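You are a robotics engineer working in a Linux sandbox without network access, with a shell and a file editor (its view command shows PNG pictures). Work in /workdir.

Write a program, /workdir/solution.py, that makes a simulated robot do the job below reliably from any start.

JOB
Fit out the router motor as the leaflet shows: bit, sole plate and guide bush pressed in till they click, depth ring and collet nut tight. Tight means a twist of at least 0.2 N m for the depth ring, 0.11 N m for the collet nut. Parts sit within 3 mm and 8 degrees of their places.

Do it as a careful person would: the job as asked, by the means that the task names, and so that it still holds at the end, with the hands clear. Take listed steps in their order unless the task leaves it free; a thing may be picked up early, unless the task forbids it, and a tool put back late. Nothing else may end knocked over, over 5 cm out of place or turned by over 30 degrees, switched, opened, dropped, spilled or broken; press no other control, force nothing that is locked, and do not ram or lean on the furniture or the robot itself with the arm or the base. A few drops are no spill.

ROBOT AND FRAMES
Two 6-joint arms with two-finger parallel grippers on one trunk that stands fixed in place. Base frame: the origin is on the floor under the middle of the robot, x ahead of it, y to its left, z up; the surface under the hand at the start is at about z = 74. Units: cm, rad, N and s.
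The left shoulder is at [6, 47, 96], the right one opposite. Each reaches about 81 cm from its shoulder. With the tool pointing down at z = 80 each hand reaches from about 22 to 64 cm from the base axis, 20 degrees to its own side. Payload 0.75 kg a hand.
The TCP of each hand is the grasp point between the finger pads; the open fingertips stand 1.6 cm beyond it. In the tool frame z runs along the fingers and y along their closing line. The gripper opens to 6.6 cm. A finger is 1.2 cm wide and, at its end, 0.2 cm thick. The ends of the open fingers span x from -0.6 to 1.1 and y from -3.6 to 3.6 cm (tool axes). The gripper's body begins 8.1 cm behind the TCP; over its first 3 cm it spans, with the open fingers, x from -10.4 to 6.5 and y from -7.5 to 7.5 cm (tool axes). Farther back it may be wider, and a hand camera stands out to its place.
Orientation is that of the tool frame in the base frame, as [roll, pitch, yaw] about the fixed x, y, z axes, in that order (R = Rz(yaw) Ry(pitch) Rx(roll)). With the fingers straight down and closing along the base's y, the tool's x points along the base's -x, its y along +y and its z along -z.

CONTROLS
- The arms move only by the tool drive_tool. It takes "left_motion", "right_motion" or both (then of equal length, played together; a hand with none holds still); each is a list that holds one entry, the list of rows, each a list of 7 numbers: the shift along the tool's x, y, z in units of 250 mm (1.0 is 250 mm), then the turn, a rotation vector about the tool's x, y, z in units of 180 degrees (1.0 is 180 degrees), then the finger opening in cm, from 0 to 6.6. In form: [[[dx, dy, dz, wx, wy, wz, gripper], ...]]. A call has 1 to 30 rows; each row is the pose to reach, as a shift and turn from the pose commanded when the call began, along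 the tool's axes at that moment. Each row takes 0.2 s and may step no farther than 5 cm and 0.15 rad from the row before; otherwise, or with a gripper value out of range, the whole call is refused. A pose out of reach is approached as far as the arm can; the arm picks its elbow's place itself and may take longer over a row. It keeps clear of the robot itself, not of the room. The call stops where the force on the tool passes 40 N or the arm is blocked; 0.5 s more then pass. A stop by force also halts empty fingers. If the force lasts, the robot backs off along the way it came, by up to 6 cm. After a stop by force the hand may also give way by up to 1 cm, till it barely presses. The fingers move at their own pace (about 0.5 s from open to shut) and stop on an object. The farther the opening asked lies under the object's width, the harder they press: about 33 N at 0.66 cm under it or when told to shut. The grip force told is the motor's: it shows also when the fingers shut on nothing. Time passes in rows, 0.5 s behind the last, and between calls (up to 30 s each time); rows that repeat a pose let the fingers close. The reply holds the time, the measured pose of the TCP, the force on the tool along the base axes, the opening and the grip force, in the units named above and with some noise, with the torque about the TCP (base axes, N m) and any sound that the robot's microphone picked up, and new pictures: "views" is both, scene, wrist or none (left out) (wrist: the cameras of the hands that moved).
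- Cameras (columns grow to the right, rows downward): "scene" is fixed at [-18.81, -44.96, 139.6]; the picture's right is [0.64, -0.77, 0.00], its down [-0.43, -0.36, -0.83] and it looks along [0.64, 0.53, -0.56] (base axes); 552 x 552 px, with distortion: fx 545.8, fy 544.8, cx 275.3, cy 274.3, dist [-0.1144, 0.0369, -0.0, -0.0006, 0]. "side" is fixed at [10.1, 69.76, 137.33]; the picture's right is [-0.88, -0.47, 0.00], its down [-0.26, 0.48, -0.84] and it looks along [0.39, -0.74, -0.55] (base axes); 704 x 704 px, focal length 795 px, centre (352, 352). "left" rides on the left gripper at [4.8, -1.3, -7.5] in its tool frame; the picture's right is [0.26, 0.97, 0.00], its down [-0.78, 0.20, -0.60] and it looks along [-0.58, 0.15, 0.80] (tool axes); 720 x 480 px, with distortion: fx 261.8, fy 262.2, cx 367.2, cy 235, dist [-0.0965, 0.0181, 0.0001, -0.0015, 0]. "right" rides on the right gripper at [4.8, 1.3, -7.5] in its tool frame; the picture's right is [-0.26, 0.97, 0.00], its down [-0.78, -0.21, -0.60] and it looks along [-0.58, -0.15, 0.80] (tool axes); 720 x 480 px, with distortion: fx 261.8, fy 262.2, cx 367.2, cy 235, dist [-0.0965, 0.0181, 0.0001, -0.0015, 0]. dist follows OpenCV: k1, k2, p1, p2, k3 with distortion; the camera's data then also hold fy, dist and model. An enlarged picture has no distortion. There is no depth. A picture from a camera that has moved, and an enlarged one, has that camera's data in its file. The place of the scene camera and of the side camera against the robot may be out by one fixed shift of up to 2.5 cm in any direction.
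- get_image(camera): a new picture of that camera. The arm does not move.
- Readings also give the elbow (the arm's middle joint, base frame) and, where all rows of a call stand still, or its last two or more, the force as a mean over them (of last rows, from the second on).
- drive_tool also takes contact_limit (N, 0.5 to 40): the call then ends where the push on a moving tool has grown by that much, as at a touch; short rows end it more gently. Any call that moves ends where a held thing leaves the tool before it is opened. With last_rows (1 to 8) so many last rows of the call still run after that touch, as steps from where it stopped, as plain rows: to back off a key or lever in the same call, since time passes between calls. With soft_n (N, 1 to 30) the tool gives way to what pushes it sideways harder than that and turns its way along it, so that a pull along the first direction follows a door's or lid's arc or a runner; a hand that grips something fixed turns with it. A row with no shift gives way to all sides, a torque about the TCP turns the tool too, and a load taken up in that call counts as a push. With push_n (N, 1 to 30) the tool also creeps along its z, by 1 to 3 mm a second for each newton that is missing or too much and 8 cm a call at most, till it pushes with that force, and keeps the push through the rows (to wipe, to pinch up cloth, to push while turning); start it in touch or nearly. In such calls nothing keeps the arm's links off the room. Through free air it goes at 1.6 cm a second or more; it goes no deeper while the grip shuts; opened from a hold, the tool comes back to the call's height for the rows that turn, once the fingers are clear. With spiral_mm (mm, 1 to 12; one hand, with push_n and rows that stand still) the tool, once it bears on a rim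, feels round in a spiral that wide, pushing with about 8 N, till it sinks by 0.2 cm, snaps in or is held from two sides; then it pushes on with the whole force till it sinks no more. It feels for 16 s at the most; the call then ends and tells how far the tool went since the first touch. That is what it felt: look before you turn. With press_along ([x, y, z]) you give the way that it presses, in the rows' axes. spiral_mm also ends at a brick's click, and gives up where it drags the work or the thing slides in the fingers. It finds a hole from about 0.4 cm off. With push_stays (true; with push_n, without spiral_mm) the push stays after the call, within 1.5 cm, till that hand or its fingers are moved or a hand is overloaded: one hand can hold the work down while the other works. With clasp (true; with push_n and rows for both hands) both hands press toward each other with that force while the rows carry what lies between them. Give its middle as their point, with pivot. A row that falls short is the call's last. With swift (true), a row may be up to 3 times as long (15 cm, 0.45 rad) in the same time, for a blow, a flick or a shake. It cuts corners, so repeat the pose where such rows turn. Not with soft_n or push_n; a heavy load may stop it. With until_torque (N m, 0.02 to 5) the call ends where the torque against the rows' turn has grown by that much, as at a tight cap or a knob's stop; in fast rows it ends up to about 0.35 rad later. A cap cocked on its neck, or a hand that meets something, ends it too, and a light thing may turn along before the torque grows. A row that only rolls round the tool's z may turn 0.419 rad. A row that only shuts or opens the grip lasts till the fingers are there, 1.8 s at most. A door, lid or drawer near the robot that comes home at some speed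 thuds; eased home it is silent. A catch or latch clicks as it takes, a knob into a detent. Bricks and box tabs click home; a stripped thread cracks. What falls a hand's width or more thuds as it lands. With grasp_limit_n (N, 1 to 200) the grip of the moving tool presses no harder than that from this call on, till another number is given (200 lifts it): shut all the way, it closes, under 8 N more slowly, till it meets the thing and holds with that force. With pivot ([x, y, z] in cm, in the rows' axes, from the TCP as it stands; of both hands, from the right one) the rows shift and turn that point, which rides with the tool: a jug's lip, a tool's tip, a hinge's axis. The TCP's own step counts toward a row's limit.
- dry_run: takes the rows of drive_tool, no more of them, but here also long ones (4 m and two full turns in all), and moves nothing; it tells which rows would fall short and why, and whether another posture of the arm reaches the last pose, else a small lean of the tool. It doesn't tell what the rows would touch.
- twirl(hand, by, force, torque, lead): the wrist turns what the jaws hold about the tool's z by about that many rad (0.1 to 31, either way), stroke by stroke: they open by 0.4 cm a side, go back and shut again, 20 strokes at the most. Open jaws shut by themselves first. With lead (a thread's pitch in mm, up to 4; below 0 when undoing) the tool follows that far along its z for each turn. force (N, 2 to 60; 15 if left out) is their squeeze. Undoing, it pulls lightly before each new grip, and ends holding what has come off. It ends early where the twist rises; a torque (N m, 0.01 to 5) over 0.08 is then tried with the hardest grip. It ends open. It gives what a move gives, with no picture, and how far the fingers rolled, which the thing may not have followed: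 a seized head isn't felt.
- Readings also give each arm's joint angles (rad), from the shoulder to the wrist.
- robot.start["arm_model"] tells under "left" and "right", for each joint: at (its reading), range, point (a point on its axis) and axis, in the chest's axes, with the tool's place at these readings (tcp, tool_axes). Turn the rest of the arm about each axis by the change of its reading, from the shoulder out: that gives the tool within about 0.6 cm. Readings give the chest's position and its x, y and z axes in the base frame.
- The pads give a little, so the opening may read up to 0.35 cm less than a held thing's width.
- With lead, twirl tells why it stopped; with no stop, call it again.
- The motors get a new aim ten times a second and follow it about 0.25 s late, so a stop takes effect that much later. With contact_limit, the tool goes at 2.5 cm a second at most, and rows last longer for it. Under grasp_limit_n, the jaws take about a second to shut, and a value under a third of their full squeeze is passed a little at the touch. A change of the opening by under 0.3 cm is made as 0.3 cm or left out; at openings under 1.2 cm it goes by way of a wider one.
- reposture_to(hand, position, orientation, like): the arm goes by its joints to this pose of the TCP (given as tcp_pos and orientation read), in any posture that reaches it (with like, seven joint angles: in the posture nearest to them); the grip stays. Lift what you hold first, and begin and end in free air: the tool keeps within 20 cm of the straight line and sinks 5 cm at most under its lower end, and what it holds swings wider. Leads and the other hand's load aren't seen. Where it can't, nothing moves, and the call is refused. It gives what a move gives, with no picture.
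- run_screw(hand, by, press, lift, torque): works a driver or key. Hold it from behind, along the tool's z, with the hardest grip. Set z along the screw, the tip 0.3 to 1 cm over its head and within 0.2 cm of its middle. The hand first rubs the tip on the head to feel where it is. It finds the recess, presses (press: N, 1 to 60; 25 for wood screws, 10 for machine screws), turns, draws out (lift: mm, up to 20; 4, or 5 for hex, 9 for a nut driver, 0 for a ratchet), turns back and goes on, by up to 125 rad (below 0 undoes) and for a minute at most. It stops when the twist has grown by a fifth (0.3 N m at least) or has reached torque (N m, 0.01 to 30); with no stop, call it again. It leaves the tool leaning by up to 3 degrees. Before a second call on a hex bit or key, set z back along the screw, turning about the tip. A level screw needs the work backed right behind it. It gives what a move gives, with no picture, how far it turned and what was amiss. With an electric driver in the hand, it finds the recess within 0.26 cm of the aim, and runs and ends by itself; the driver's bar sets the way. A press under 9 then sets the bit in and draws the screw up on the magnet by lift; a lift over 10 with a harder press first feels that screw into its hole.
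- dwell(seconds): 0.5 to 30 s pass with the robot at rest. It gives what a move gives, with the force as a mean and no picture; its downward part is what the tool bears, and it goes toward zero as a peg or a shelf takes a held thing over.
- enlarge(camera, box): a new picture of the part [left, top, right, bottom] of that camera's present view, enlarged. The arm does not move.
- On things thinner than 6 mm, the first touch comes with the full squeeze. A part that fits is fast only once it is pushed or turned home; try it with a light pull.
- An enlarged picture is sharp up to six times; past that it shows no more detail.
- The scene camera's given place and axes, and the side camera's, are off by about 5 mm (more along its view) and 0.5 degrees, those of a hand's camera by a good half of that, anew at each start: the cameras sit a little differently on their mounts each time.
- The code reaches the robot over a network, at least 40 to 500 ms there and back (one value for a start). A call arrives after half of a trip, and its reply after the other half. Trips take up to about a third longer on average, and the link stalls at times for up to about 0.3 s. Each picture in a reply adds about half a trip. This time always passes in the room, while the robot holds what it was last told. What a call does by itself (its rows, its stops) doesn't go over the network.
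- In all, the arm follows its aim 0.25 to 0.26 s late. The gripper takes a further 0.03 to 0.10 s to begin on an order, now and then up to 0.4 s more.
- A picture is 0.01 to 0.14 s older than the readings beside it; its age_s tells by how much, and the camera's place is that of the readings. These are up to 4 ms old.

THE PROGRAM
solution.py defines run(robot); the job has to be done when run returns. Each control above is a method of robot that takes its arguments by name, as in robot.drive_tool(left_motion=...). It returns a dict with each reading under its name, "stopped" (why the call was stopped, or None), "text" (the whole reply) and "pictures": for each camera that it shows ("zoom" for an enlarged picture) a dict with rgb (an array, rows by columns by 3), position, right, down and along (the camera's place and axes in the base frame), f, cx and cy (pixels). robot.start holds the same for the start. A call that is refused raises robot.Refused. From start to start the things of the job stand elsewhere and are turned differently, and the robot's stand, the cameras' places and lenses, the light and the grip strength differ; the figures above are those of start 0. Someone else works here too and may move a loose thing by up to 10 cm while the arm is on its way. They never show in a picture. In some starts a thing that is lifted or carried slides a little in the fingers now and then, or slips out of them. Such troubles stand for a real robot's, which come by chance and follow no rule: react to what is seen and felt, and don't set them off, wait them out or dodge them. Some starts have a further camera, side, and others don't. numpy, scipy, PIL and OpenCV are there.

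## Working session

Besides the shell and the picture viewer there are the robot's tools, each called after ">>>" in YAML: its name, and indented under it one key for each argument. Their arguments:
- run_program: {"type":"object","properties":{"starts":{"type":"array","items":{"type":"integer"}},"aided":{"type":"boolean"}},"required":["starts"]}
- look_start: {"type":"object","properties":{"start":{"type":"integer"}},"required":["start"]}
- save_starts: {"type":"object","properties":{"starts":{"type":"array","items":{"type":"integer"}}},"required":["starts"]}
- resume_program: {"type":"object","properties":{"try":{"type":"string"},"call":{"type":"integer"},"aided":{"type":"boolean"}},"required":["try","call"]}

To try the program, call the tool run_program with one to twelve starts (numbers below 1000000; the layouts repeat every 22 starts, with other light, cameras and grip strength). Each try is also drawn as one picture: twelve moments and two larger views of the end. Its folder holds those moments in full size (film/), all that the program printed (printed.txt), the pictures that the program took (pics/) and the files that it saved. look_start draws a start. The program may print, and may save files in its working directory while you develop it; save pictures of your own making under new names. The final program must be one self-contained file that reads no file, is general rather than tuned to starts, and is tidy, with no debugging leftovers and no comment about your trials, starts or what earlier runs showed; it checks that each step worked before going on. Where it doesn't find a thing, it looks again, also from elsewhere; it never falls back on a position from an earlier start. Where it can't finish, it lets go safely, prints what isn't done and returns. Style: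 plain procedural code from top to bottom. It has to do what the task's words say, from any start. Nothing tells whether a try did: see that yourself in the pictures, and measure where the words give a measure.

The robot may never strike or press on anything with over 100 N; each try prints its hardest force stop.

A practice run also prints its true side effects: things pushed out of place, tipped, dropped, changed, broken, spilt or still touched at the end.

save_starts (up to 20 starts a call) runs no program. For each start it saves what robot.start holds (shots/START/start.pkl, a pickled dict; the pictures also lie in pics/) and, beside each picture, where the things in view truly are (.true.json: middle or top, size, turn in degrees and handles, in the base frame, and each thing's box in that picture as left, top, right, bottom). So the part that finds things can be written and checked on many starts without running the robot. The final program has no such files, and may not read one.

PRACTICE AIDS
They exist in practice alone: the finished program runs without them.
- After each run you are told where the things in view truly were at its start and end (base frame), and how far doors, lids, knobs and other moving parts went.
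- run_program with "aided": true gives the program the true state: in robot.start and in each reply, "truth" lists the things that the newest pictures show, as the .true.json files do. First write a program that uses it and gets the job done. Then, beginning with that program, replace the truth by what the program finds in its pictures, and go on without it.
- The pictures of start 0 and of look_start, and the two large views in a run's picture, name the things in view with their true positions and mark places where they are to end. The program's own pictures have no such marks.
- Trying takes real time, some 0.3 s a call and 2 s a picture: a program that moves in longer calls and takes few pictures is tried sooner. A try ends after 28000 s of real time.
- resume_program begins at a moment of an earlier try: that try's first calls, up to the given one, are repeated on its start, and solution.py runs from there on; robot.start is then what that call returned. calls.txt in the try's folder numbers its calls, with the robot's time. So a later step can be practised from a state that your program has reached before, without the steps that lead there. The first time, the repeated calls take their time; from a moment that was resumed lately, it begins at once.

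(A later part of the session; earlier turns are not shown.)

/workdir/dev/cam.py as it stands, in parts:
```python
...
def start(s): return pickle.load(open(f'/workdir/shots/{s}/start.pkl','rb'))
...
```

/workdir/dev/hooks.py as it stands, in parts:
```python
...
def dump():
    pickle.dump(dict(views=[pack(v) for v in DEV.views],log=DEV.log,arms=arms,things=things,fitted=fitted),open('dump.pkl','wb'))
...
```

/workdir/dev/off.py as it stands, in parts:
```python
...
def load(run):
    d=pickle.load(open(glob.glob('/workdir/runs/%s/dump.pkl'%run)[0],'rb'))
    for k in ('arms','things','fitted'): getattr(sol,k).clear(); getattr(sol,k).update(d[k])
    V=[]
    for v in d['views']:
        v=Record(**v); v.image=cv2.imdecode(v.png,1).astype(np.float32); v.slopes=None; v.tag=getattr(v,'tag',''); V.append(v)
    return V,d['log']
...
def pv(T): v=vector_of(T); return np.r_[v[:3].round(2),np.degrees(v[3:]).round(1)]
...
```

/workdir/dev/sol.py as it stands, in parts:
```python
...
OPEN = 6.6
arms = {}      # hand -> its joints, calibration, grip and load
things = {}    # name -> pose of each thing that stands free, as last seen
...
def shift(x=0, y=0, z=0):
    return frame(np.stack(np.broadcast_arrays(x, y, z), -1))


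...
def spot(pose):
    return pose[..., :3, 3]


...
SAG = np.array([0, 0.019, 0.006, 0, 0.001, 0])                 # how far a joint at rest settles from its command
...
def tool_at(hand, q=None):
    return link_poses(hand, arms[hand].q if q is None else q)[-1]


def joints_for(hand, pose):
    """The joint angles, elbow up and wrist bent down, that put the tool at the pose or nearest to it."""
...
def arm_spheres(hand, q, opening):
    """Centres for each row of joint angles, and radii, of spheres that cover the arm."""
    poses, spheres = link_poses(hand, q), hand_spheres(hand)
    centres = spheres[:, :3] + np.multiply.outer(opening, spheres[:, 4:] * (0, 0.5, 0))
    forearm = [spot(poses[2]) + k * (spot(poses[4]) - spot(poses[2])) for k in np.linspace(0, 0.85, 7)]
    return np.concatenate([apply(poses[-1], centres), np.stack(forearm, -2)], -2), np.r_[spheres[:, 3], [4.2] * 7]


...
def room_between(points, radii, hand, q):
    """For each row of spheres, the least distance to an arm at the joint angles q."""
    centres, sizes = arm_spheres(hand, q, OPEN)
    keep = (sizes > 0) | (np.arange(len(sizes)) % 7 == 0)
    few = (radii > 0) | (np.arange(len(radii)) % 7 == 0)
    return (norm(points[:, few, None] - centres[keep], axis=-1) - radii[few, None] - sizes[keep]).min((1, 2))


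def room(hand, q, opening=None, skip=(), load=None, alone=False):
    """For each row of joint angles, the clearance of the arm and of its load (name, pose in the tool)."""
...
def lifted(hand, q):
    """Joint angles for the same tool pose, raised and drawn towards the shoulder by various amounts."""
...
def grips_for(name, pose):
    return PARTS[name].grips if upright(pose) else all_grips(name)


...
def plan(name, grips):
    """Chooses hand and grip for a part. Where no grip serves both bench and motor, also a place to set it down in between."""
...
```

View /workdir/tmp/a.png

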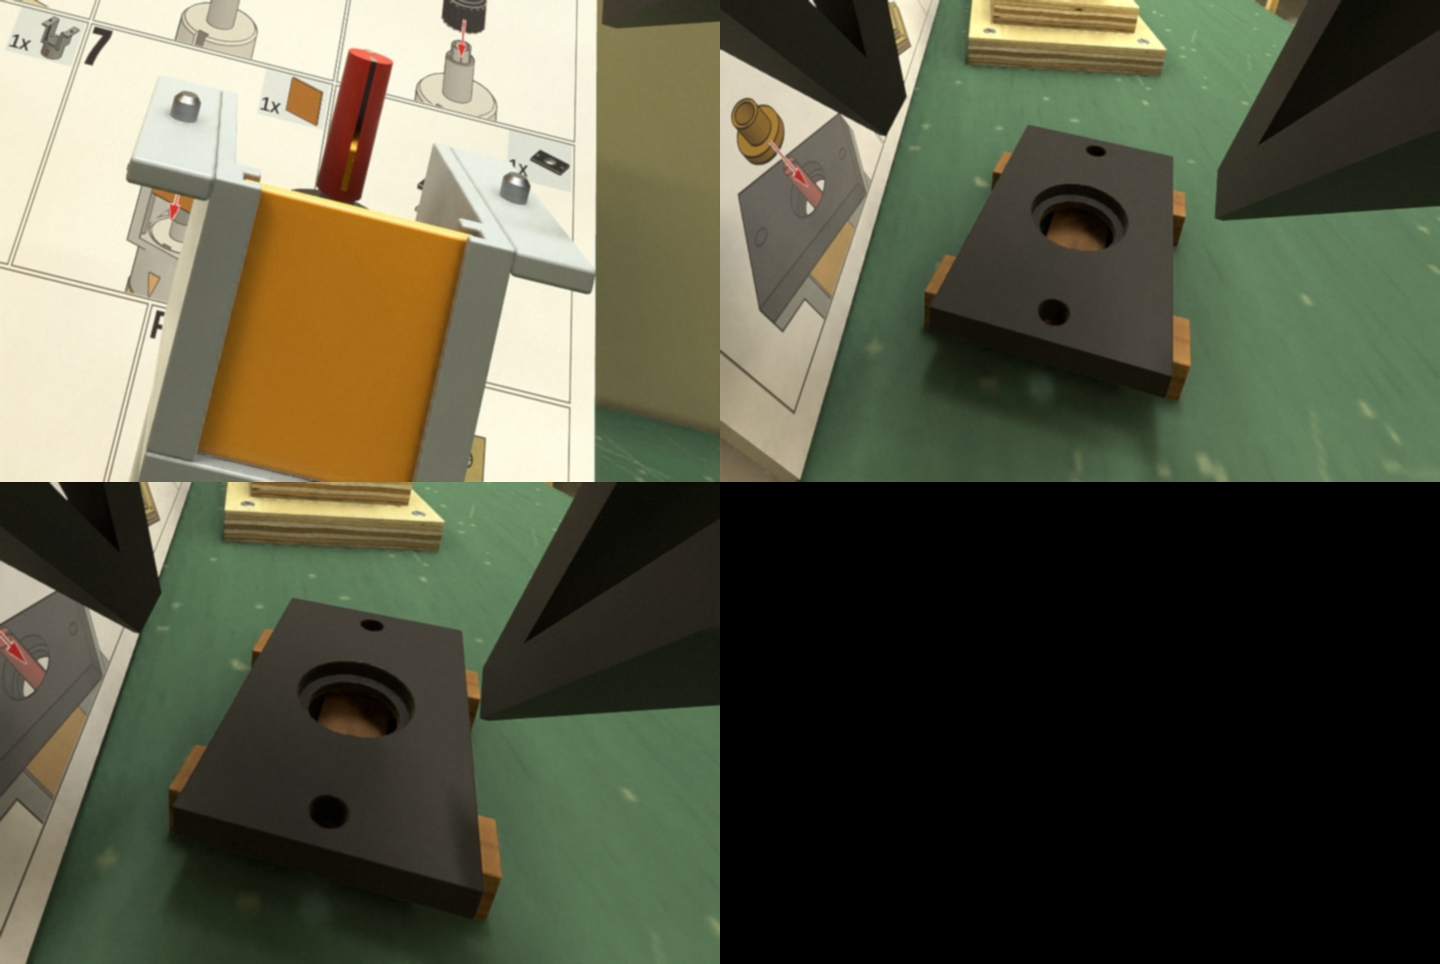

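```bash
cd /workdir/dev; python - <<'E'
from off import *
for t in ('ring','nut','base','shield'):
    s=pickle.load(open('/workdir/runs/038_start34/state_%s.pkl'%t,'rb')); print(t,s['arms']['left'].sag,s['arms']['left'].drag)
V,log=load('038_start34'); print(arms['left'].sag,arms['left'].drag)
for l in log:
    if l['kind']=='send' and (855<=l['call']<=877 or 922<=l['call']<=927) and l['hand']=='left': print(l['call'],len(l['cmd']),'q',l['q'],'q-cmd',(1000*(l['q']-l['cmd'][-1])).round(),'moved',(1000*(l['q']-l['q0'])).round(),l['force'],l['torque'])
print(pv(things['leaflet']),pv(things['rest']))
E
```

```text
ring [0.    0.022 0.007 0.    0.001 0.   ] [0.003 0.02  0.007 0.005 0.006 0.005]
nut [ 0.     0.043 -0.007  0.     0.001  0.   ] [0.003 0.03  0.008 0.005 0.006 0.005]
base [ 0.     0.06  -0.016  0.     0.001  0.   ] [0.003 0.012 0.001 0.005 0.006 0.005]
shield [ 0.     0.055 -0.011  0.     0.001  0.   ] [0.003 0.012 0.001 0.005 0.006 0.005]
[0.    0.018 0.007 0.    0.001 0.   ] [0.003 0.012 0.005 0.005 0.006 0.005]
857 28 q [-0.1    1.067  0.685 -0.523  1.498  1.851] q-cmd [ -3.  80. -59.  -0.  10.  -5.] moved [  922.   741. -1001. -1787.   777.  3589.] [-6.5  0.8 -0.7] [-0.06 -0.08  0.02]
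859 6 q [-0.124  1.072  0.742 -0.535  1.416  1.87 ] q-cmd [ -2.  68. -55.  -4.   1.   0.] moved [-24.   4.  57. -12. -82.  19.] [ 0.1 -0.3  0.4] [-0.01  0.02  0.  ]
861 6 q [-0.14   1.094  0.76  -0.541  1.386  1.869] q-cmd [ -2.  74. -61.  -4.  10.  -7.] moved [-16.  22.  18.  -6. -30.  -1.] [-5.9  0.9 -0.4] [ 0.02 -0.08  0.04]
862 5 q [-0.14   1.094  0.776 -0.54   1.371  1.877] q-cmd [ -1.  83. -52.  -3.  -2.   1.] moved [  0.   0.  16.   1. -15.   8.] [0.1 0.2 0. ] [ 0.02 -0.08  0.04]
863 1 q [-0.139  1.087  0.802 -0.545  1.362  1.88 ] q-cmd [ -1.  91. -59.  -6.   3.  -6.] moved [ 1. -8. 26. -5. -9.  3.] [ 8.6 -0.1  1.9] [ 0.09  0.18 -0.07]
864 1 q [-0.139  1.081  0.814 -0.547  1.353  1.881] q-cmd [  2.  89. -56.  -7.   0.  -6.] moved [ 0. -6. 12. -2. -9.  1.] [ 8.  -0.2  3.9] [ 0.08  0.2  -0.05]
865 1 q [-0.139  1.081  0.814 -0.547  1.353  1.881] q-cmd [  2.  91. -63.  -6.   4.  -7.] moved [-0. -0.  1. -0. -1.  0.] [ 8.3 -0.2  4.1] [ 0.11  0.24 -0.09]
866 1 q [-0.139  1.077  0.822 -0.548  1.348  1.881] q-cmd [  3.  90. -64.  -7.   5. -10.] moved [-0. -4.  7. -1. -5. -0.] [ 8.1 -0.4  4.6] [ 0.11  0.22 -0.08]
867 1 q [-0.14   1.07   0.835 -0.548  1.338  1.884] q-cmd [  3.  85. -57.  -6.  -1.  -9.] moved [ -0.  -7.  13.  -0. -10.   3.] [ 9.  -0.9  4. ] [ 0.09  0.19 -0.08]
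868 1 q [-0.139  1.069  0.838 -0.55   1.337  1.886] q-cmd [  4.  84. -58.  -8.   1.  -8.] moved [ 0. -1.  4. -2. -1.  2.] [ 8.4 -0.7  4.6] [ 0.1   0.24 -0.07]
869 1 q [-0.14   1.065  0.844 -0.549  1.333  1.888] q-cmd [  5.  79. -56.  -6.   3.  -7.] moved [-1. -3.  6.  1. -4.  2.] [6.5 1.3 5.4] [ 0.12  0.21 -0.1 ]
870 1 q [-0.14   1.064  0.848 -0.55   1.329  1.889] q-cmd [  7.  76. -55.  -6.   4.  -7.] moved [-0. -2.  4. -1. -4.  1.] [6.2 0.8 6.2] [ 0.16  0.32 -0.06]
871 1 q [-0.14   1.061  0.853 -0.551  1.325  1.889] q-cmd [  8.  73. -56.  -6.   5. -10.] moved [-0. -2.  5. -1. -4. -0.] [7.1 1.4 7.3] [ 0.19  0.35 -0.13]
872 1 q [-0.141  1.058  0.86  -0.553  1.317  1.891] q-cmd [  9.  69. -53.  -7.   3.  -9.] moved [-0. -4.  8. -2. -7.  2.] [6.2 1.1 8.4] [ 0.18  0.4  -0.14]
873 1 q [-0.141  1.055  0.866 -0.554  1.312  1.892] q-cmd [  9.  65. -52.  -7.   3. -10.] moved [-0. -3.  6. -1. -5.  1.] [ 5.9  1.9 10.1] [ 0.17  0.4  -0.14]
874 1 q [-0.144  1.063  0.832 -0.554  1.316  1.891] q-cmd [ -3.  68. -53.  -0.   5.  -2.] moved [ -3.   8. -34.  -0.   4.  -2.] [-6.7  0.9  0.6] [-0.01 -0.07  0.04]
875 3 q [-0.144  1.066  0.827 -0.557  1.317  1.889] q-cmd [ -3.  71. -58.  -3.   6.  -4.] moved [-0.  3. -5. -3.  2. -2.] [-4.7  0.6  1. ] [ 0.03 -0.06  0.01]
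876 3 q [-0.144  1.068  0.823 -0.558  1.321  1.889] q-cmd [ -3.  73. -62.  -4.  10.  -4.] moved [ 0.  2. -4. -1.  4.  0.] [-5.2  0.2  1.5] [ 0.03 -0.01  0.03]
877 10 q [-0.124  0.996  0.738 -0.545  1.48   1.821] q-cmd [ -1.  91. -28.  -3.  -4.   6.] moved [ 20. -72. -85.  13. 159. -68.] [-1.4  0.4 -1.3] [-0.02 -0.06  0.05]
922 16 q [-0.285  0.912  0.873 -0.2    1.324  1.619] q-cmd [  0.  61. -35.  -6.   2.   4.] moved [  81.   59. -178. -180.  109. 1649.] [-2.8  0.3  1. ] [-0.01  0.09 -0.05]
924 6 q [-0.295  0.945  0.901 -0.202  1.246  1.618] q-cmd [ -0.  57. -33.  -5. -12.   1.] moved [-10.  34.  29.  -2. -78.  -1.] [ 1.6 -0.8  1. ] [ 0.03 -0.02  0.03]
926 6 q [-0.298  0.98   0.898 -0.206  1.22   1.624] q-cmd [  2.  65. -48.  -6.  -3.   5.] moved [ -3.  34.  -4.  -4. -26.   6.] [-1.1  1.   0.6] [-0.08 -0.06  0.05]
927 5 q [-0.299  0.981  0.903 -0.206  1.227  1.623] q-cmd [  1.  74. -46.  -6.   2.   4.] moved [-1.  1.  5.  0.  7. -1.] [-1.2  0.5  0.3] [-0.02 -0.06 -0.01]
[75.25 12.01 73.89  0.    0.   -0.  ] [ 61.48  26.06  73.89   0.     0.   -17.5 ]
```

```bash
cd /workdir/dev; python - <<'E'
from off import *
V,log=load('038_start34')
last=None
for l in log:
    if l['kind']=='send' and l['hand']=='left' and len(l['cmd'])>4 and 200<l['call']<720:
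        d=(1000*(l['q']-l['cmd'][-1])).round()
        e=100*(spot(tool_at('left',l['q']))-spot(tool_at('left',l['cmd'][-1]+SAG)))
        if len(l['cmd'])>9: print(l['call'],len(l['cmd']),'q',l['q'].round(2),'q-cmd',d,'minq3 %.2f'%l['cmd'][:,2].min(),(e/10).round(),l['force'])
E
grep -n "stroke\|open " /workdir/runs/038_start34/log.txt | sed -n 12,45p | cut -c1-150
```

```text
210 10 q [-0.66  0.81  1.22 -0.34  0.33  0.38] q-cmd [  2.   6.  11. -13.   6.  11.] minq3 1.18 [-0.  1.  6.] [-5.5  3.4  1. ]
215 19 q [-0.87  1.    0.81  0.76  0.95 -1.31] q-cmd [ 1. 26.  8. -3. -3.  2.] minq3 0.80 [-0.  1. -6.] [ 3.6 -3.4  0.5]
225 10 q [-0.67  0.81  1.22 -0.31  0.32  0.36] q-cmd [ -1.   6.  12.  14.   3. -17.] minq3 1.17 [-0.  1.  6.] [-1.2  0.3 -0.5]
230 19 q [-0.87  0.99  0.8   0.76  0.96 -1.31] q-cmd [ 0. 20.  2. -4.  4.  1.] minq3 0.80 [-0.  0.  0.] [ 1.  -1.2  0.8]
241 10 q [-0.66  0.81  1.22 -0.32  0.33  0.38] q-cmd [ 1.  7.  9.  6. 10.  4.] minq3 1.18 [-1.  1.  5.] [-7.6  5.9  1.6]
249 19 q [-0.87  0.99  0.82  0.76  0.95 -1.32] q-cmd [ 2. 16. 13. -3.  1. -1.] minq3 0.80 [-0.  2. -1.] [-1.1  0.7  0.1]
274 19 q [-0.87  0.99  0.82  0.76  0.95 -1.32] q-cmd [ 1. 17. 16. -4. -0. -3.] minq3 0.80 [-1.  2. -2.] [-3.6  3.   0.5]
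289 20 q [-0.51 -0.5   2.05  0.02  1.25 -0.15] q-cmd [ 5. -0.  3. -2.  8.  3.] minq3 0.76 [-2.  2.  6.] [-0.7  1.1  0.2]
308 17 q [-0.44  0.37  1.71 -1.4   0.5   1.66] q-cmd [-0. 18.  9. 10. -1. -8.] minq3 1.69 [-1.  1. -1.] [ 0.6 -0.7 -1. ]
334 21 q [-1.12  0.75  1.59  1.23  0.79 -2.07] q-cmd [ 4. 21.  2. -3. -4.  2.] minq3 1.58 [ 1. -0. -1.] [ 0.1 -1.5 -0.2]
350 13 q [-0.8   0.67  1.17  0.62  0.57 -0.89] q-cmd [ 1. 22. 12.  2.  3. -4.] minq3 1.15 [-0.  2. -5.] [-0.7  0.2 -1.2]
390 10 q [-0.82  0.55  1.22  0.62  0.62 -0.88] q-cmd [-1. 29.  4. -2.  4.  0.] minq3 1.21 [-0. -0. -6.] [ 2.8 -1.7  0.6]
404 10 q [-0.66  0.67  1.25 -0.35  0.35  0.4 ] q-cmd [ 3. -1. 10. -8. 14. 14.] minq3 1.21 [-1.  2. 10.] [-12.8   9.7   8.8]
409 19 q [-0.89  0.9   0.8   0.81  1.02 -1.29] q-cmd [ 3. 27.  3. -9.  3.  5.] minq3 0.79 [ 0.  1. -5.] [ 1.4 -2.3 -0.4]
429 10 q [-0.66  0.68  1.26 -0.35  0.33  0.38] q-cmd [ 0.  4. 15.  2. -2. -1.] minq3 1.21 [-0.  1.  7.] [-0.6 -0.1 -0.2]
434 19 q [-0.89  0.89  0.82  0.81  1.01 -1.29] q-cmd [ 2. 20. 15. -6. -5.  3.] minq3 0.80 [-0.  1. -5.] [-2.9  3.2 -0.9]
444 10 q [-0.66  0.68  1.26 -0.35  0.34  0.4 ] q-cmd [ 3.  3. 12. -7. 11. 14.] minq3 1.21 [-1.  2.  7.] [-12.6   9.5   3.2]
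449 19 q [-0.89  0.89  0.81  0.81  1.02 -1.29] q-cmd [ 2. 22. 11. -7. -1.  3.] minq3 0.79 [-0.  1. -4.] [-4.1  3.3 -0.3]
458 10 q [-0.66  0.68  1.26 -0.35  0.34  0.4 ] q-cmd [ 2.  4. 19. -4.  9. 14.] minq3 1.21 [-2.  3.  3.] [-11.4   8.6   1.2]
463 19 q [-0.89  0.89  0.8   0.81  1.02 -1.29] q-cmd [ 2. 23.  5. -9.  5.  7.] minq3 0.79 [-0.  1. -4.] [-2.7  3.4  0. ]
474 10 q [-0.66  0.68  1.25 -0.34  0.34  0.38] q-cmd [ 1.  4.  9.  9. 11. -8.] minq3 1.21 [-1.  1.  7.] [-8.2  6.1  2.5]
479 19 q [-0.89  0.89  0.81  0.81  1.01 -1.29] q-cmd [ 1. 22. 14. -5. -1.  1.] minq3 0.79 [-1.  1. -5.] [ 0.4 -1.1 -0.6]
487 10 q [-0.66  0.68  1.26 -0.34  0.34  0.39] q-cmd [ 1.  2. 14. 12. 12. -4.] minq3 1.21 [-2.  2.  6.] [-12.    8.6   3.7]
492 19 q [-0.89  0.89  0.82  0.81  1.01 -1.29] q-cmd [ 2. 25. 14. -7. -6.  2.] minq3 0.79 [-0.  1. -8.] [ 1.4 -1.2  0.3]
499 10 q [-0.66  0.68  1.26 -0.35  0.34  0.39] q-cmd [ 2.  5. 16.  4. 12. -2.] minq3 1.21 [-2.  2.  3.] [-9.3  6.7  1.1]
504 19 q [-0.89  0.89  0.81  0.81  1.02 -1.29] q-cmd [ 2. 17. 12. -7.  0.  4.] minq3 0.79 [-0.  1. -2.] [-1.   1.6  0.5]
515 10 q [-0.66  0.68  1.26 -0.34  0.34  0.38] q-cmd [ 1.  3. 16. 12. 10. -6.] minq3 1.21 [-2.  2.  5.] [-10.4   7.8   1.3]
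520 19 q [-0.89  0.89  0.81  0.81  1.02 -1.29] q-cmd [  2.  21.   8. -10.   5.   7.] minq3 0.79 [-0.  2. -3.] [-3.1  3.7 -0.6]
530 10 q [-0.66  0.68  1.26 -0.36  0.34  0.41] q-cmd [ 2. -0. 13. -9. 11. 17.] minq3 1.21 [-1.  2.  9.] [-6.5  4.7  1.8]
535 19 q [-0.88  0.89  0.81  0.81  1.02 -1.29] q-cmd [ 4. 22.  9. -7.  6.  5.] minq3 0.79 [ 0.  3. -4.] [-3.4  4.1 -0.9]
546 10 q [-0.66  0.68  1.26 -0.34  0.34  0.39] q-cmd [ 1.  1. 16.  8.  8. -2.] minq3 1.21 [-1.  2.  7.] [-9.5  7.8  3.6]
551 19 q [-0.89  0.89  0.81  0.81  1.02 -1.3 ] q-cmd [ 2. 22. 10. -6.  2.  0.] minq3 0.79 [-0.  1. -4.] [-1.7  3.7 -0.6]
570 19 q [-0.89  0.9   0.81  0.81  1.02 -1.3 ] q-cmd [ 1. 24.  7. -5.  7.  1.] minq3 0.80 [-0.  2. -5.] [-2.   4.6 -0.5]
593 19 q [-0.89  0.89  0.81  0.81  1.01 -1.3 ] q-cmd [ 1. 24. 10. -5.  1.  2.] minq3 0.80 [-1.  1. -5.] [ 0.9 -1.3 -0.7]
611 15 q [-0.88  0.94  0.78  0.81  1.   -1.3 ] q-cmd [  9.  65. -25.  -8. -11.   2.] minq3 0.80 [  6.  -1. -19.] [ 0.3  0.6 -0.4]
690 18 q [-0.5  -0.51  2.11  0.01  1.19 -0.13] q-cmd [ 20.  14.  46. -17. -54.  19.] minq3 0.75 [  3.   1. -10.] [-1.   1.1  0.4]
693 13 q [-0.66  0.28  1.47 -0.07  0.67  0.04] q-cmd [ 10.  52.  25. -23. -40.  22.] minq3 1.44 [  6.  -1. -21.] [-0.6  0.7 -0.7]
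30:[246 t=358] open 5.70: 0.07 0.07 0.02 0.09 0.09 0.08 0.10 open 5.70
32:[271 t=395] open 5.80: 0.08 0.13 0.09 0.07 0.04 0.03 0.07 0.24 0.31 0.45 0.86 open 5.83
34:[285 t=412] open 5.70: 0.86 open 5.74
40:[306 t=441] load 0.83 (0.83) open 1.05 slip [-0.04 -0.02  0.04  0.5  -0.5  -0.  ] at  []
42:[310 t=450] load 0.78 (0.78) open 1.05 slip [-0.07 -0.09 -0.11 -0.1  -0.3   0.  ] at [-0.02 -0.3   2.8  -0.2   0.2  39.8 ] [(0.74, array([ 0.02, -0
43:[313 t=452] load 0.83 (0.83) open 1.05 slip [-0.04 -0.    0.04 -0.1  -0.4   0.  ] at [-0.02 -0.    2.74 -0.1   0.   39.9 ] [(0.74, array([-0.09,  0
46:[328 t=465] load 0.83 (0.83) open 1.05 slip [ 0.02  0.   -0.02 -0.2  -0.2   0.  ] at [-0.03 -0.02  0.58 -0.4  -0.   40.2 ] [(0.75, array([-0.04,  0
54:[349 t=496] load 0.81 (0.81) open 2.57 slip [ 0.09 -0.02  0.02 -0.1  -0.1  -0.  ] at  []
56:[354 t=505] load 0.81 (0.81) open 2.57 slip [ 0.03 -0.01 -0.11 -0.1   0.4  -0.  ] at [ -0.01   0.09   2.99   0.     0.6  -19.9 ] [(0.67, array([0.0
57:[357 t=508] load 0.82 (0.82) open 2.57 slip [ 0.02 -0.01  0.02  0.   -0.1  -0.  ] at [ -0.14   0.05   2.51  -0.1    0.4  -19.9 ] [(0.71, array([-0.
60:[388 t=533] load 0.83 (0.83) open 2.57 slip [ 0.   -0.   -0.06  0.5   0.3   0.  ] at [  0.06   0.01   0.37   0.1   -0.9  -19.6 ] [(0.74, array([-0.
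63:[391 t=538] stroke left [ 50.   5. -85.]
65:[406 t=563] open 2.51: 0.09 -0.04 0.04 0.10 open 2.51
67:[431 t=594] open 2.57: 0.01 0.02 0.05 -0.06 open 2.57
69:[446 t=618] open 2.51: 0.01 0.06 -0.01 -0.11 open 2.51
71:[460 t=640] open 2.60: -0.04 0.05 -0.01 0.10 open 2.60
73:[476 t=664] open 2.48: 0.06 0.04 0.09 -0.11 open 2.48
75:[489 t=686] open 2.60: 0.10 0.01 0.09 0.09 open 2.60
77:[501 t=707] open 2.51: 0.11 0.02 0.04 0.05 open 2.48
79:[517 t=731] open 2.60: 0.00 0.07 0.11 0.08 open 2.60
81:[532 t=755] open 2.51: 0.05 0.02 -0.00 0.11 open 2.51
83:[548 t=779] open 2.60: 0.11 -0.05 -0.07 0.10 open 2.60
85:[567 t=809] open 2.51: 0.11 0.02 -0.04 0.03 0.05 0.11 0.13 0.10 0.01 open 2.51
87:[590 t=844] open 2.57: 0.09 0.12 -0.01 0.01 0.02 0.09 0.05 0.26 0.26 0.14 0.18 open 2.60
89:[608 t=871] open 2.48: 0.38 0.05 0.17 0.32 0.20 0.06 0.01 open 2.23
91:[615 t=882] open 2.11: open 2.11
93:[622 t=890] open 2.14: open 2.14
95:[629 t=898] open 2.14: open 2.14
97:[636 t=906] open 2.20: open 2.20
99:[644 t=916] open 2.26: 0.55 open 2.26
101:[651 t=924] open 2.14: open 2.14
103:[669 t=953] open 2.26: 0.38 0.10 0.26 0.15 0.08 0.14 0.25 0.10 0.26 0.05 0.10 open 2.29
109:[689 t=977] load 0.77 (0.77) open 0.84 slip [ 0.02  0.14  0.05  1.9  -0.8  -0.  ] at  []
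111:[695 t=992] load 0.68 (0.68) open 0.84 slip [-0.22 -0.16 -0.01 -0.7  -2.3   0.  ] at [ 0.09 -0.4   4.03  0.2  -2.2  60.4 ] [(0.71, array([-0.18,  
```

```bash
cd /workdir/dev; python - <<'E'
from off import *
V,log=load('038_start34')
for l in log:
    if l['kind']=='send' and l['hand']=='left' and 592<l['call']<616:
        d=(1000*(l['q']-l['cmd'][-1])).round()
        print(l['call'],len(l['cmd']),'t %.1f %.1f'%(l['t0'],l['t']),'q',l['q'].round(2),'cmd',l['cmd'][-1].round(2),'q-cmd',d,l['force'],l['torque'],l['opening'])
E
sed -n 595,612p /workdir/runs/038_start34/calls.txt | cut -c1-260; sed -n 86,104p /workdir/runs/038_start34/log.txt | cut -c1-200
```

```text
593 19 t 846.2 850.6 q [-0.89  0.89  0.81  0.81  1.01 -1.3 ] cmd [-0.89  0.87  0.8   0.82  1.01 -1.3 ] q-cmd [ 1. 24. 10. -5.  1.  2.] [ 0.9 -1.3 -0.7] [ 0.   -0.03 -0.01] 4.28
595 5 t 850.6 852.5 q [-0.89  0.9   0.82  0.82  1.   -1.31] cmd [-0.89  0.9   0.82  0.82  1.   -1.31] q-cmd [ 1.  6.  7. -5. -2. -0.] [0.  0.4 1.8] [-0.03 -0.01  0.01] 4.28
596 1 t 852.5 853.3 q [-0.89  0.9   0.83  0.82  1.   -1.31] cmd [-0.89  0.9   0.82  0.83  1.   -1.31] q-cmd [ 1.  4. 11. -5. -2.  2.] [-1.3  2.7  0.4] [-0.01  0.02  0.03] 4.28
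597 1 t 853.3 854.1 q [-0.89  0.91  0.82  0.82  1.   -1.31] cmd [-0.89  0.9   0.82  0.83  1.   -1.32] q-cmd [ 1.  3.  9. -5. -0.  1.] [-0.5  1.1  1.1] [0.04 0.07 0.04] 4.28
598 1 t 854.1 854.9 q [-0.89  0.91  0.83  0.83  1.   -1.32] cmd [-0.89  0.9   0.82  0.83  1.   -1.32] q-cmd [ 1.  2. 11. -2. -2. -2.] [ 0.1 -1.1  2.3] [0.06 0.03 0.04] 4.28
599 1 t 854.9 855.7 q [-0.89  0.91  0.83  0.83  0.99 -1.32] cmd [-0.89  0.91  0.82  0.83  1.   -1.32] q-cmd [ 2.  3. 15. -2. -3. -3.] [-1.8  2.6  0.4] [ 0.01 -0.01 -0.02] 4.28
600 1 t 855.7 856.5 q [-0.89  0.91  0.83  0.83  0.99 -1.32] cmd [-0.89  0.89  0.82  0.83  0.99 -1.32] q-cmd [-0. 24.  7. -2.  2.  2.] [ 1.1 -3.4  0.8] [0.05 0.03 0.04] 4.28
601 3 t 856.5 857.9 q [-0.89  0.91  0.83  0.83  0.99 -1.32] cmd [-0.89  0.89  0.82  0.83  0.99 -1.32] q-cmd [ 0. 23. 10. -2. -1.  1.] [-1.8  3.2 -0.5] [-0.07 -0.12 -0.07] 2.48
602 6 t 857.9 859.7 q [-0.86  0.83  1.    0.82  0.81 -1.28] cmd [-0.86  0.78  1.    0.83  0.81 -1.26] q-cmd [  3.  48.  -2.  -7.   1. -14.] [ 7.8 -8.1  0.6] [-0.12  0.03  0.39] 2.54
603 6 t 859.7 861.5 q [-0.82  0.77  1.11  0.79  0.63 -1.15] cmd [-0.83  0.72  1.11  0.8   0.64 -1.15] q-cmd [ 6. 51. -6. -4. -7. -3.] [11.2 -8.4 -2.8] [-0.1  -0.15  0.07] 2.48
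604 6 t 861.5 863.3 q [-0.79  0.73  1.19  0.7   0.47 -0.97] cmd [-0.79  0.67  1.2   0.7   0.49 -0.96] q-cmd [  7.  53.  -7.  -2. -17. -10.] [ 20.  -16.5  -7.4] [-0.36 -0.17  0.21] 2.42
605 6 t 863.3 865.1 q [-0.74  0.7   1.23  0.49  0.35 -0.66] cmd [-0.75  0.65  1.25  0.49  0.37 -0.65] q-cmd [  7.  59. -14.  -4. -18.  -2.] [ 29.7 -25.9  -5.5] [-0.1  -0.33  0.39] 2.36
606 6 t 865.1 867.5 q [-0.7   0.7   1.24  0.09  0.28 -0.16] cmd [-0.71  0.63  1.27  0.1   0.3  -0.16] q-cmd [  4.  68. -24.  -8. -26.   3.] [ 8.6 -7.4  2.9] [ 0.13 -0.01  0.21] 2.26
607 7 t 867.5 869.5 q [-0.66  0.71  1.23 -0.4   0.31  0.43] cmd [-0.66  0.68  1.25 -0.35  0.33  0.39] q-cmd [  2.  32. -17. -47. -12.  38.] [-8.8  4.9  6. ] [-0.01 -0.03  0.08] 2.29
608 6 t 869.5 871.3 q [-0.62  0.73  1.19 -0.7   0.42  0.83] cmd [-0.62  0.7   1.21 -0.65  0.43  0.79] q-cmd [  0.  35. -20. -54.  -8.  43.] [-7.5  3.5  7. ] [0.03 0.02 0.05] 2.23
609 1 t 871.3 872.1 q [-0.62  0.75  1.17 -0.73  0.42  0.86] cmd [-0.62  0.71  1.18 -0.7   0.42  0.83] q-cmd [  1.  38. -10. -23.   7.  29.] [-16.7  12.3   5.8] [ 0.12  0.03 -0.03] 2.2
610 3 t 872.1 873.5 q [-0.62  0.76  1.17 -0.74  0.41  0.87] cmd [-0.62  0.71  1.18 -0.7   0.42  0.83] q-cmd [  2.  46. -14. -38.  -7.  39.] [-1.4  1.6  1.5] [ 0.04  0.05 -0.06] 4.28
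611 15 t 873.5 877.5 q [-0.88  0.94  0.78  0.81  1.   -1.3 ] cmd [-0.89  0.87  0.8   0.82  1.01 -1.3 ] q-cmd [  9.  65. -25.  -8. -11.   2.] [ 0.3  0.6 -0.4] [ 0.   -0.02 -0.01] 4.28
613 5 t 877.5 879.4 q [-0.88  0.94  0.81  0.83  0.97 -1.34] cmd [-0.89  0.86  0.84  0.84  0.99 -1.33] q-cmd [  7.  73. -25.  -4. -19.  -7.] [ 3.1 -1.5  0.2] [-0.06 -0.04 -0.06] 4.28
614 1 t 879.4 880.2 q [-0.88  0.96  0.77  0.82  0.97 -1.34] cmd [-0.88  0.91  0.8   0.83  0.97 -1.34] q-cmd [  4.  51. -30. -12.  -1.   2.] [-5.   5.3 -0.2] [0.04 0.01 0.08] 4.28
615 3 t 880.2 881.6 q [-0.86  0.97  0.77  0.82  0.97 -1.34] cmd [-0.88  0.91  0.8   0.83  0.97 -1.34] q-cmd [ 16.  55. -33. -10.   6.   4.] [-7.8  8.5  4.5] [ 0.07  0.15 -0.09] 2.11
595 852.5 s drive_tool
596 853.3 s drive_tool
597 854.1 s drive_tool
598 854.9 s drive_tool
599 855.7 s drive_tool
600 856.5 s drive_tool
601 857.9 s drive_tool
602 859.7 s drive_tool
603 861.5 s drive_tool
604 863.3 s drive_tool
605 865.1 s drive_tool
606 867.5 s drive_tool
607 869.5 s drive_tool
608 871.3 s drive_tool
609 872.1 s drive_tool
610 873.5 s drive_tool
611 877.5 s drive_tool
612 877.6 s enlarge
[571 t=816] locate nut left 0.81 [ 0.01  0.03  0.02  0.7   0.   -0.  ] 0.75 [-0.07  0.02  0.11]
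[590 t=844] open 2.57: 0.09 0.12 -0.01 0.01 0.02 0.09 0.05 0.26 0.26 0.14 0.18 open 2.60
[594 t=851] locate nut left 0.79 [ 0.    0.05 -0.    0.8   0.1   0.  ] 0.75 [-0.07 -0.01  0.1 ]
[608 t=871] open 2.48: 0.38 0.05 0.17 0.32 0.20 0.06 0.01 open 2.23
[612 t=878] locate nut left 0.81 [ 0.01  0.06 -0.02  0.6   0.2   0.  ] 0.76 [-0.07  0.01  0.08]
[615 t=882] open 2.11: open 2.11
[619 t=886] locate nut left 0.82 [ 0.    0.06 -0.01  0.3   0.3   0.  ] 0.74 [-0.06  0.01  0.07]
[622 t=890] open 2.14: open 2.14
[626 t=894] locate nut left 0.82 [ 0.    0.06 -0.01  0.5   0.1   0.  ] 0.75 [-0.08 -0.02  0.08]
[629 t=898] open 2.14: open 2.14
[633 t=902] locate nut left 0.81 [ 0.    0.06 -0.01  0.7   0.2   0.  ] 0.75 [-0.06 -0.    0.09]
[636 t=906] open 2.20: open 2.20
[640 t=910] locate nut left 0.82 [ 0.01  0.06  0.01  0.8  -0.6   0.  ] 0.74 [-0.08 -0.    0.08]
[644 t=916] open 2.26: 0.55 open 2.26
[648 t=920] locate nut left 0.81 [ 0.    0.06 -0.01  0.6   0.2   0.  ] 0.74 [-0.06  0.01  0.08]
[651 t=924] open 2.14: open 2.14
[655 t=928] locate nut left 0.81 [-0.    0.05 -0.01  0.6   0.2   0.  ] 0.75 [-0.06  0.02  0.08]
[669 t=953] open 2.26: 0.38 0.10 0.26 0.15 0.08 0.14 0.25 0.10 0.26 0.05 0.10 open 2.29
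[672 t=957] checkpoint nut
```

```bash
cd /workdir/dev; grep -n "inspect\|survey" /workdir/runs/038_start38/log.txt | cut -c1-420; cat > t15.py <<'E'
from off import *
import glob
S=[]; M=[]
for d in sorted(glob.glob('/workdir/runs/038_start*')):
    if d.endswith('34'): continue
    for f in glob.glob(d+'/state_*.pkl'):
        s=pickle.load(open(f,'rb'))
        for h,a in s['arms'].items(): S.append(np.r_[a.sag[1:3],a.drag[1:3]])
    log=pickle.load(open(d+'/dump.pkl','rb'))['log']
    for l in log:
        if l['kind']=='send' and len(l['cmd'])>12:
            e=l['q']-l['cmd'][-1]-SAG; M.append(np.r_[e,norm(spot(tool_at(l['hand'],l['q']))-spot(tool_at(l['hand'],l['cmd'][-1]+SAG))),int(d[-2:]),l['call']])
print(np.percentile(S,[0,1,50,99,100],axis=0)); M=np.array(M); print(np.percentile(M[:,:7],[0,0.3,1,50,99,99.7,100],axis=0)); print(M[np.argsort(-M[:,6])[:12]])
E
python t15.py
```

```text
2:[77 t=136] inspect nut 3 [-0.43 -0.46 -0.36 -0.49 -0.28] 0.37 [  24.88  -22.53   75.23  122.2    10.4  -122.2 ]
3:[83 t=154] inspect nut 1 [-0.43 -0.46 -0.36 -0.49 -0.28] 0.42 [  22.85  -15.8    75.23  105.2    36.5  -105.2 ]
4:[89 t=172] inspect nut 0 [-0.43 -0.46 -0.36 -0.49 -0.28] 0.39 [ 22.   -20.49  75.23 -49.6   79.8   49.6 ]
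5:[94 t=187] inspect nut 2 [-0.43 -0.46 -0.36 -0.49 -0.28] 0.43 [  22.52   38.09   75.23 -103.2    39.    103.2 ]
6:[94 t=187] survey {'trunk': [0.0, 0.0, 0.0], 'leaflet': [66.83, 1.04, -5.5], 'wall': [79.0, 0.0, 0.0], 'block': [50.46, -18.99, -0.6], 'sole': [49.0, 19.46, -9.4], 'base': [32.84, -8.22, 110.8], 'ring': [39.27, 17.6, -0.0], 'bush': [40.77, -16.93, -0.0], 'collet': [33.43, -17.46, -0.0], 'bit': [50.46, -18.99, -0.6], 'shield': [50.4, -24.09, 89.4], 'rest': [49.0, 19.46, -9.4]}
52:[389 t=585] inspect nut 2 [-0.45 -0.12 -0.7  -0.44 -0.24] 0.73 [ 29.23 -11.68  73.92   0.     0.    -0.  ]
53:[389 t=585] survey {'trunk': [0.0, 0.0, 0.0], 'leaflet': [66.83, 1.04, -5.5], 'wall': [79.0, 0.0, 0.0], 'rest': [49.08, 19.43, -9.2], 'block': [50.48, -19.07, -0.6], 'sole': [49.08, 19.43, -9.2], 'base': [32.67, -8.2, 110.6], 'bush': [40.85, -17.03, -0.0], 'nut': [29.23, -11.68, -0.0], 'bit': [50.48, -19.07, -0.6], 'shield': [50.42, -24.17, 89.4]}
[[ 0.006  0.     0.005 -0.   ]
 [ 0.01   0.001  0.007  0.001]
 [ 0.018  0.007  0.014  0.006]
 [ 0.028  0.021  0.022  0.011]
 [ 0.032  0.023  0.023  0.015]]
[[-0.012 -0.146 -0.017 -0.021 -0.112 -1.317  0.031]
 [-0.008 -0.029 -0.014 -0.016 -0.014 -0.026  0.039]
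 [-0.007 -0.024 -0.012 -0.013 -0.011 -0.013  0.048]
 [-0.    -0.002  0.001 -0.002 -0.001  0.     0.265]
 [ 0.006  0.013  0.018  0.012  0.009  0.016  0.818]
 [ 0.01   0.018  0.023  0.026  0.012  0.02   0.917]
 [ 0.039  0.02   0.461  0.955  0.013  0.021 15.243]]
[[   0.039   -0.146    0.461    0.955   -0.112   -1.317   15.243   30.     370.   ]
 [   0.001    0.02    -0.001    0.01     0.007   -0.004    1.362   33.     706.   ]
 [  -0.002    0.019   -0.001   -0.002    0.001   -0.002    0.941   38.      13.   ]
 [  -0.001    0.011    0.004    0.005   -0.005    0.001    0.873   35.     847.   ]
 [  -0.       0.015   -0.001   -0.001   -0.001    0.       0.865   40.     987.   ]
 [   0.005   -0.032    0.004    0.002    0.006    0.002    0.849   30.    1128.   ]
 [  -0.003    0.006    0.011   -0.002   -0.002   -0.002    0.849   43.     638.   ]
 [  -0.003   -0.018   -0.005   -0.007    0.005   -0.001    0.821   30.     932.   ]
 [  -0.001    0.007    0.007    0.001   -0.001    0.005    0.817   42.     284.   ]
 [   0.003    0.01     0.007   -0.003   -0.005    0.003    0.793   30.      27.   ]
 [   0.      -0.013   -0.003    0.002    0.006   -0.       0.793   36.     811.   ]
 [  -0.001   -0.015   -0.      -0.003    0.002   -0.003    0.768   41.      15.   ]]
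```

```bash
cd /workdir/dev; python - <<'E'
from off import *
V,log=load('038_start37')
s=pickle.load(open('/workdir/runs/038_start37/state_sole.pkl','rb')); arms.update(s['arms'])
job=plan('bush',grips_for('bush',things['bush'])); goal=joints_for('left',job.pose@job.grip@shift(z=-6))
print(arms['left'].q,goal,pv(tool_at('left',goal)),'right',pv(tool_at('right')))
way=np.linspace(arms['left'].q,goal,8)
print(room_between(*arm_spheres('left',way,OPEN),'right',arms['right'].q))
for b in lifted('left',goal):
    p=np.linspace(b,goal,8); print(spot(tool_at('left',b)),room('left',p,3.3).round(1),room('left',p,3.3,alone=True).min().round(1))
for b in lifted('left',arms['left'].q):
    p=np.linspace(arms['left'].q,b,8); print(spot(tool_at('left',b)),room('left',p,3.3).round(1))
E
```

```text
[-0.763  0.565  1.026 -0.127  1.439  0.824] [-0.893  0.724  1.654 -1.433  0.621  2.035] [ 31.6   -3.19  80.02 107.1   89.9  -49.9 ] right [ 29.99 -34.07 106.24 -32.2  158.9    5.7 ]
[29.904 28.536 27.123 26.305 26.17  26.642 27.702 29.312]
[31.603 -3.192 80.019] [1.2 1.2 1.2 1.2 1.2 1.2 1.2 1.2] 1.2
[28.877  2.153 80.019] [1.8 1.5 1.2 0.9 0.6 0.9 0.9 1.2] 0.6
[25.242  9.279 80.019] [-0.3  0.6  1.7  2.4  1.4  1.   1.   1.2] -0.3
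[31.603 -3.192 85.019] [0.9 1.1 1.1 1.2 1.2 1.2 1.2 1.2] 0.9
[28.877  2.153 85.019] [2.  1.6 1.1 0.7 0.3 0.1 0.8 1.2] 0.1
[25.242  9.279 85.019] [ 3.   3.4  2.9  2.4  1.5  0.7 -0.   1.2] -0.0
[31.603 -3.192 91.019] [1.1 0.1 0.2 0.3 1.1 1.1 1.2 1.2] 0.1
[28.877  2.153 91.019] [2.  1.5 1.  0.6 0.2 0.3 1.  1.2] 0.2
[25.242  9.279 91.019] [ 4.8  4.4  3.3  2.2  1.3  0.5 -0.   1.2] -0.0
[31.603 -3.192 98.019] [9.  3.1 3.  0.9 0.8 0.8 1.  1.2] 0.8
[28.877  2.153 98.019] [ 9.   5.3  3.5  1.  -0.   0.3  1.2  1.2] -0.0
[25.242  9.279 98.019] [9.  9.  4.4 2.  1.  0.3 0.3 1.2] 0.3
[ 31.603  -3.192 106.019] [9.  9.  9.  4.6 1.7 1.3 0.7 1.2] 0.7
[ 28.877   2.153 106.019] [9.  9.  9.  4.1 2.  0.1 1.  1.2] 0.1
[ 25.242   9.279 106.019] [ 9.   9.   9.   5.7  3.3 -0.   0.3  1.2] -0.0
[42.79   8.346 97.84 ] [1.1 1.1 1.1 1.1 1.1 1.1 1.1 1.1]
[38.653 12.692 97.84 ] [1.1 1.2 1.3 1.3 1.4 1.6 2.3 2.6]
[33.138 18.487 97.84 ] [1.1 1.5 1.8 2.7 3.3 3.2 3.5 9. ]
[ 42.79    8.346 102.84 ] [1.1 1.8 2.6 3.3 4.  4.7 6.9 7.6]
[ 38.653  12.692 102.84 ] [1.1 1.9 2.7 3.4 4.2 6.3 7.  7.6]
[ 33.138  18.487 102.84 ] [1.1 2.3 3.3 5.6 6.3 9.  9.  9. ]
[ 38.653  12.692 108.84 ] [1.1 2.8 4.4 7.5 9.  9.  9.  9. ]
[ 33.138  18.487 108.84 ] [1.1 3.1 6.5 8.2 9.  9.  9.  9. ]
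[ 38.653  12.692 115.84 ] [1.1 3.8 8.  9.  9.  9.  9.  9. ]
[ 33.138  18.487 115.84 ] [1.1 4.1 8.4 9.  9.  9.  9.  9. ]
```

```bash
cd /workdir; cat > solution.py <<'E'
def run(robot):
    print(robot.start["text"]); print({k:v for k,v in robot.start.items() if k not in("text","pictures","arm_model")})
E
```

```text
(no output)
```

>>> resume_program:
  try: "038_start34"
  call: 606

```text
start 34: the program ran to its end; ended at 868 s after 0 calls; force stops 0; side effects: trim nut is still touched; picture: runs/039_start34/film.png
truly, at the start (base frame, cm): collet middle [48.7, -14.9, 75.3], turned -153.0 degrees; router base middle [42.8, 24.6, 78.8], turned 24.0 degrees; chip shield middle [55.8, -22.2, 76.9], turned 5.0 degrees; depth ring middle [46.2, 13.0, 74.7], turned 113.0 degrees; collet nut middle [46.7, 5.2, 75.1], turned 171.0 degrees; template bit middle [55.4, -17.2, 77.6], turned -85.0 degrees; sole plate middle [59.6, 27.2, 75.8], turned -109.0 degrees; guide bush middle [56.7, -33.5, 74.7], turned -82.0 degrees; collet block middle [55.4, -17.2, 74.9], turned -85.0 degrees
truly, at the end (base frame, cm): collet middle [57.5, 4.0, 90.1], turned -103.0 degrees; router base middle [42.8, 24.6, 78.8], turned 24.0 degrees; chip shield middle [55.8, -22.2, 76.9], turned 5.0 degrees; depth ring middle [57.5, 4.0, 83.2], turned 33.0 degrees; collet nut middle [57.5, 4.0, 90.7], turned 152.0 degrees; template bit middle [55.4, -17.2, 77.6], turned -85.0 degrees; sole plate middle [59.6, 27.2, 75.8], turned -109.0 degrees; guide bush middle [56.7, -33.5, 74.7], turned -82.0 degrees; leaflet middle [75.6, 12.2, 87.3], turned -90.0 degrees; collet block middle [55.4, -17.2, 74.9], turned -85.0 degrees; sole rest middle [59.6, 27.2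, 74.7], turned -109.0 degrees
time: 867.5
left_tcp_pos: [58.04, 3.59, 92.0]
left_orientation: [-3.074, 0.921, 2.555]
left_force: [8.0, -7.5, 3.5]
left_torque: [0.16, 0.01, 0.19]
left_opening: 2.26
left_grasp_force: 33.5
left_joint angles: [0.702, 0.702, 0.0, 1.244, -0.089, 0.274, 0.155]
left_elbow: [24.3, 31.5, 115.1]
right_tcp_pos: [30.56, -34.22, 106.48]
right_orientation: [-3.089, 0.33, -2.649]
right_force: [-1.0, -0.8, 0.1]
right_torque: [0.04, 0.03, 0.03]
right_opening: 6.54
right_grasp_force: 0.0
right_joint angles: [0.525, -0.487, 0.0, 2.056, -0.066, 1.246, 0.052]
right_elbow: [-1.61, -51.4, 125.3]
left joints allow a turn about the tool's z of: [3.142, -2.967]
chest position: [-0.01, -0.0, 96.01]
chest axes: [[1.0, 0.0, 0.0], [0.0, 1.0, 0.0001], [0.0, -0.0001, 1.0]]
{'stopped': None, 'time': 867.5, 'left_tcp_pos': [58.04, 3.59, 92.0], 'left_orientation': [-3.074, 0.921, 2.555], 'left_force': [8.0, -7.5, 3.5], 'left_torque': [0.16, 0.01, 0.19], 'left_opening': 2.26, 'left_grasp_force': 33.5, 'left_joint angles': [0.702, 0.702, 0.0, 1.244, -0.089, 0.274, 0.155], 'left_elbow': [24.3, 31.5, 115.1], 'right_tcp_pos': [30.56, -34.22, 106.48], 'right_orientation': [-3.089, 0.33, -2.649], 'right_force': [-1.0, -0.8, 0.1], 'right_torque': [0.04, 0.03, 0.03], 'right_opening': 6.54, 'right_grasp_force': 0.0, 'right_joint angles': [0.525, -0.487, 0.0, 2.056, -0.066, 1.246, 0.052], 'right_elbow': [-1.61, -51.4, 125.3], "left joints allow a turn about the tool's z of": [3.142, -2.967], 'chest position': [-0.01, -0.0, 96.01], 'chest axes': [[1.0, 0.0, 0.0], [0.0, 1.0, 0.0001], [0.0, -0.0001, 1.0]]}
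```

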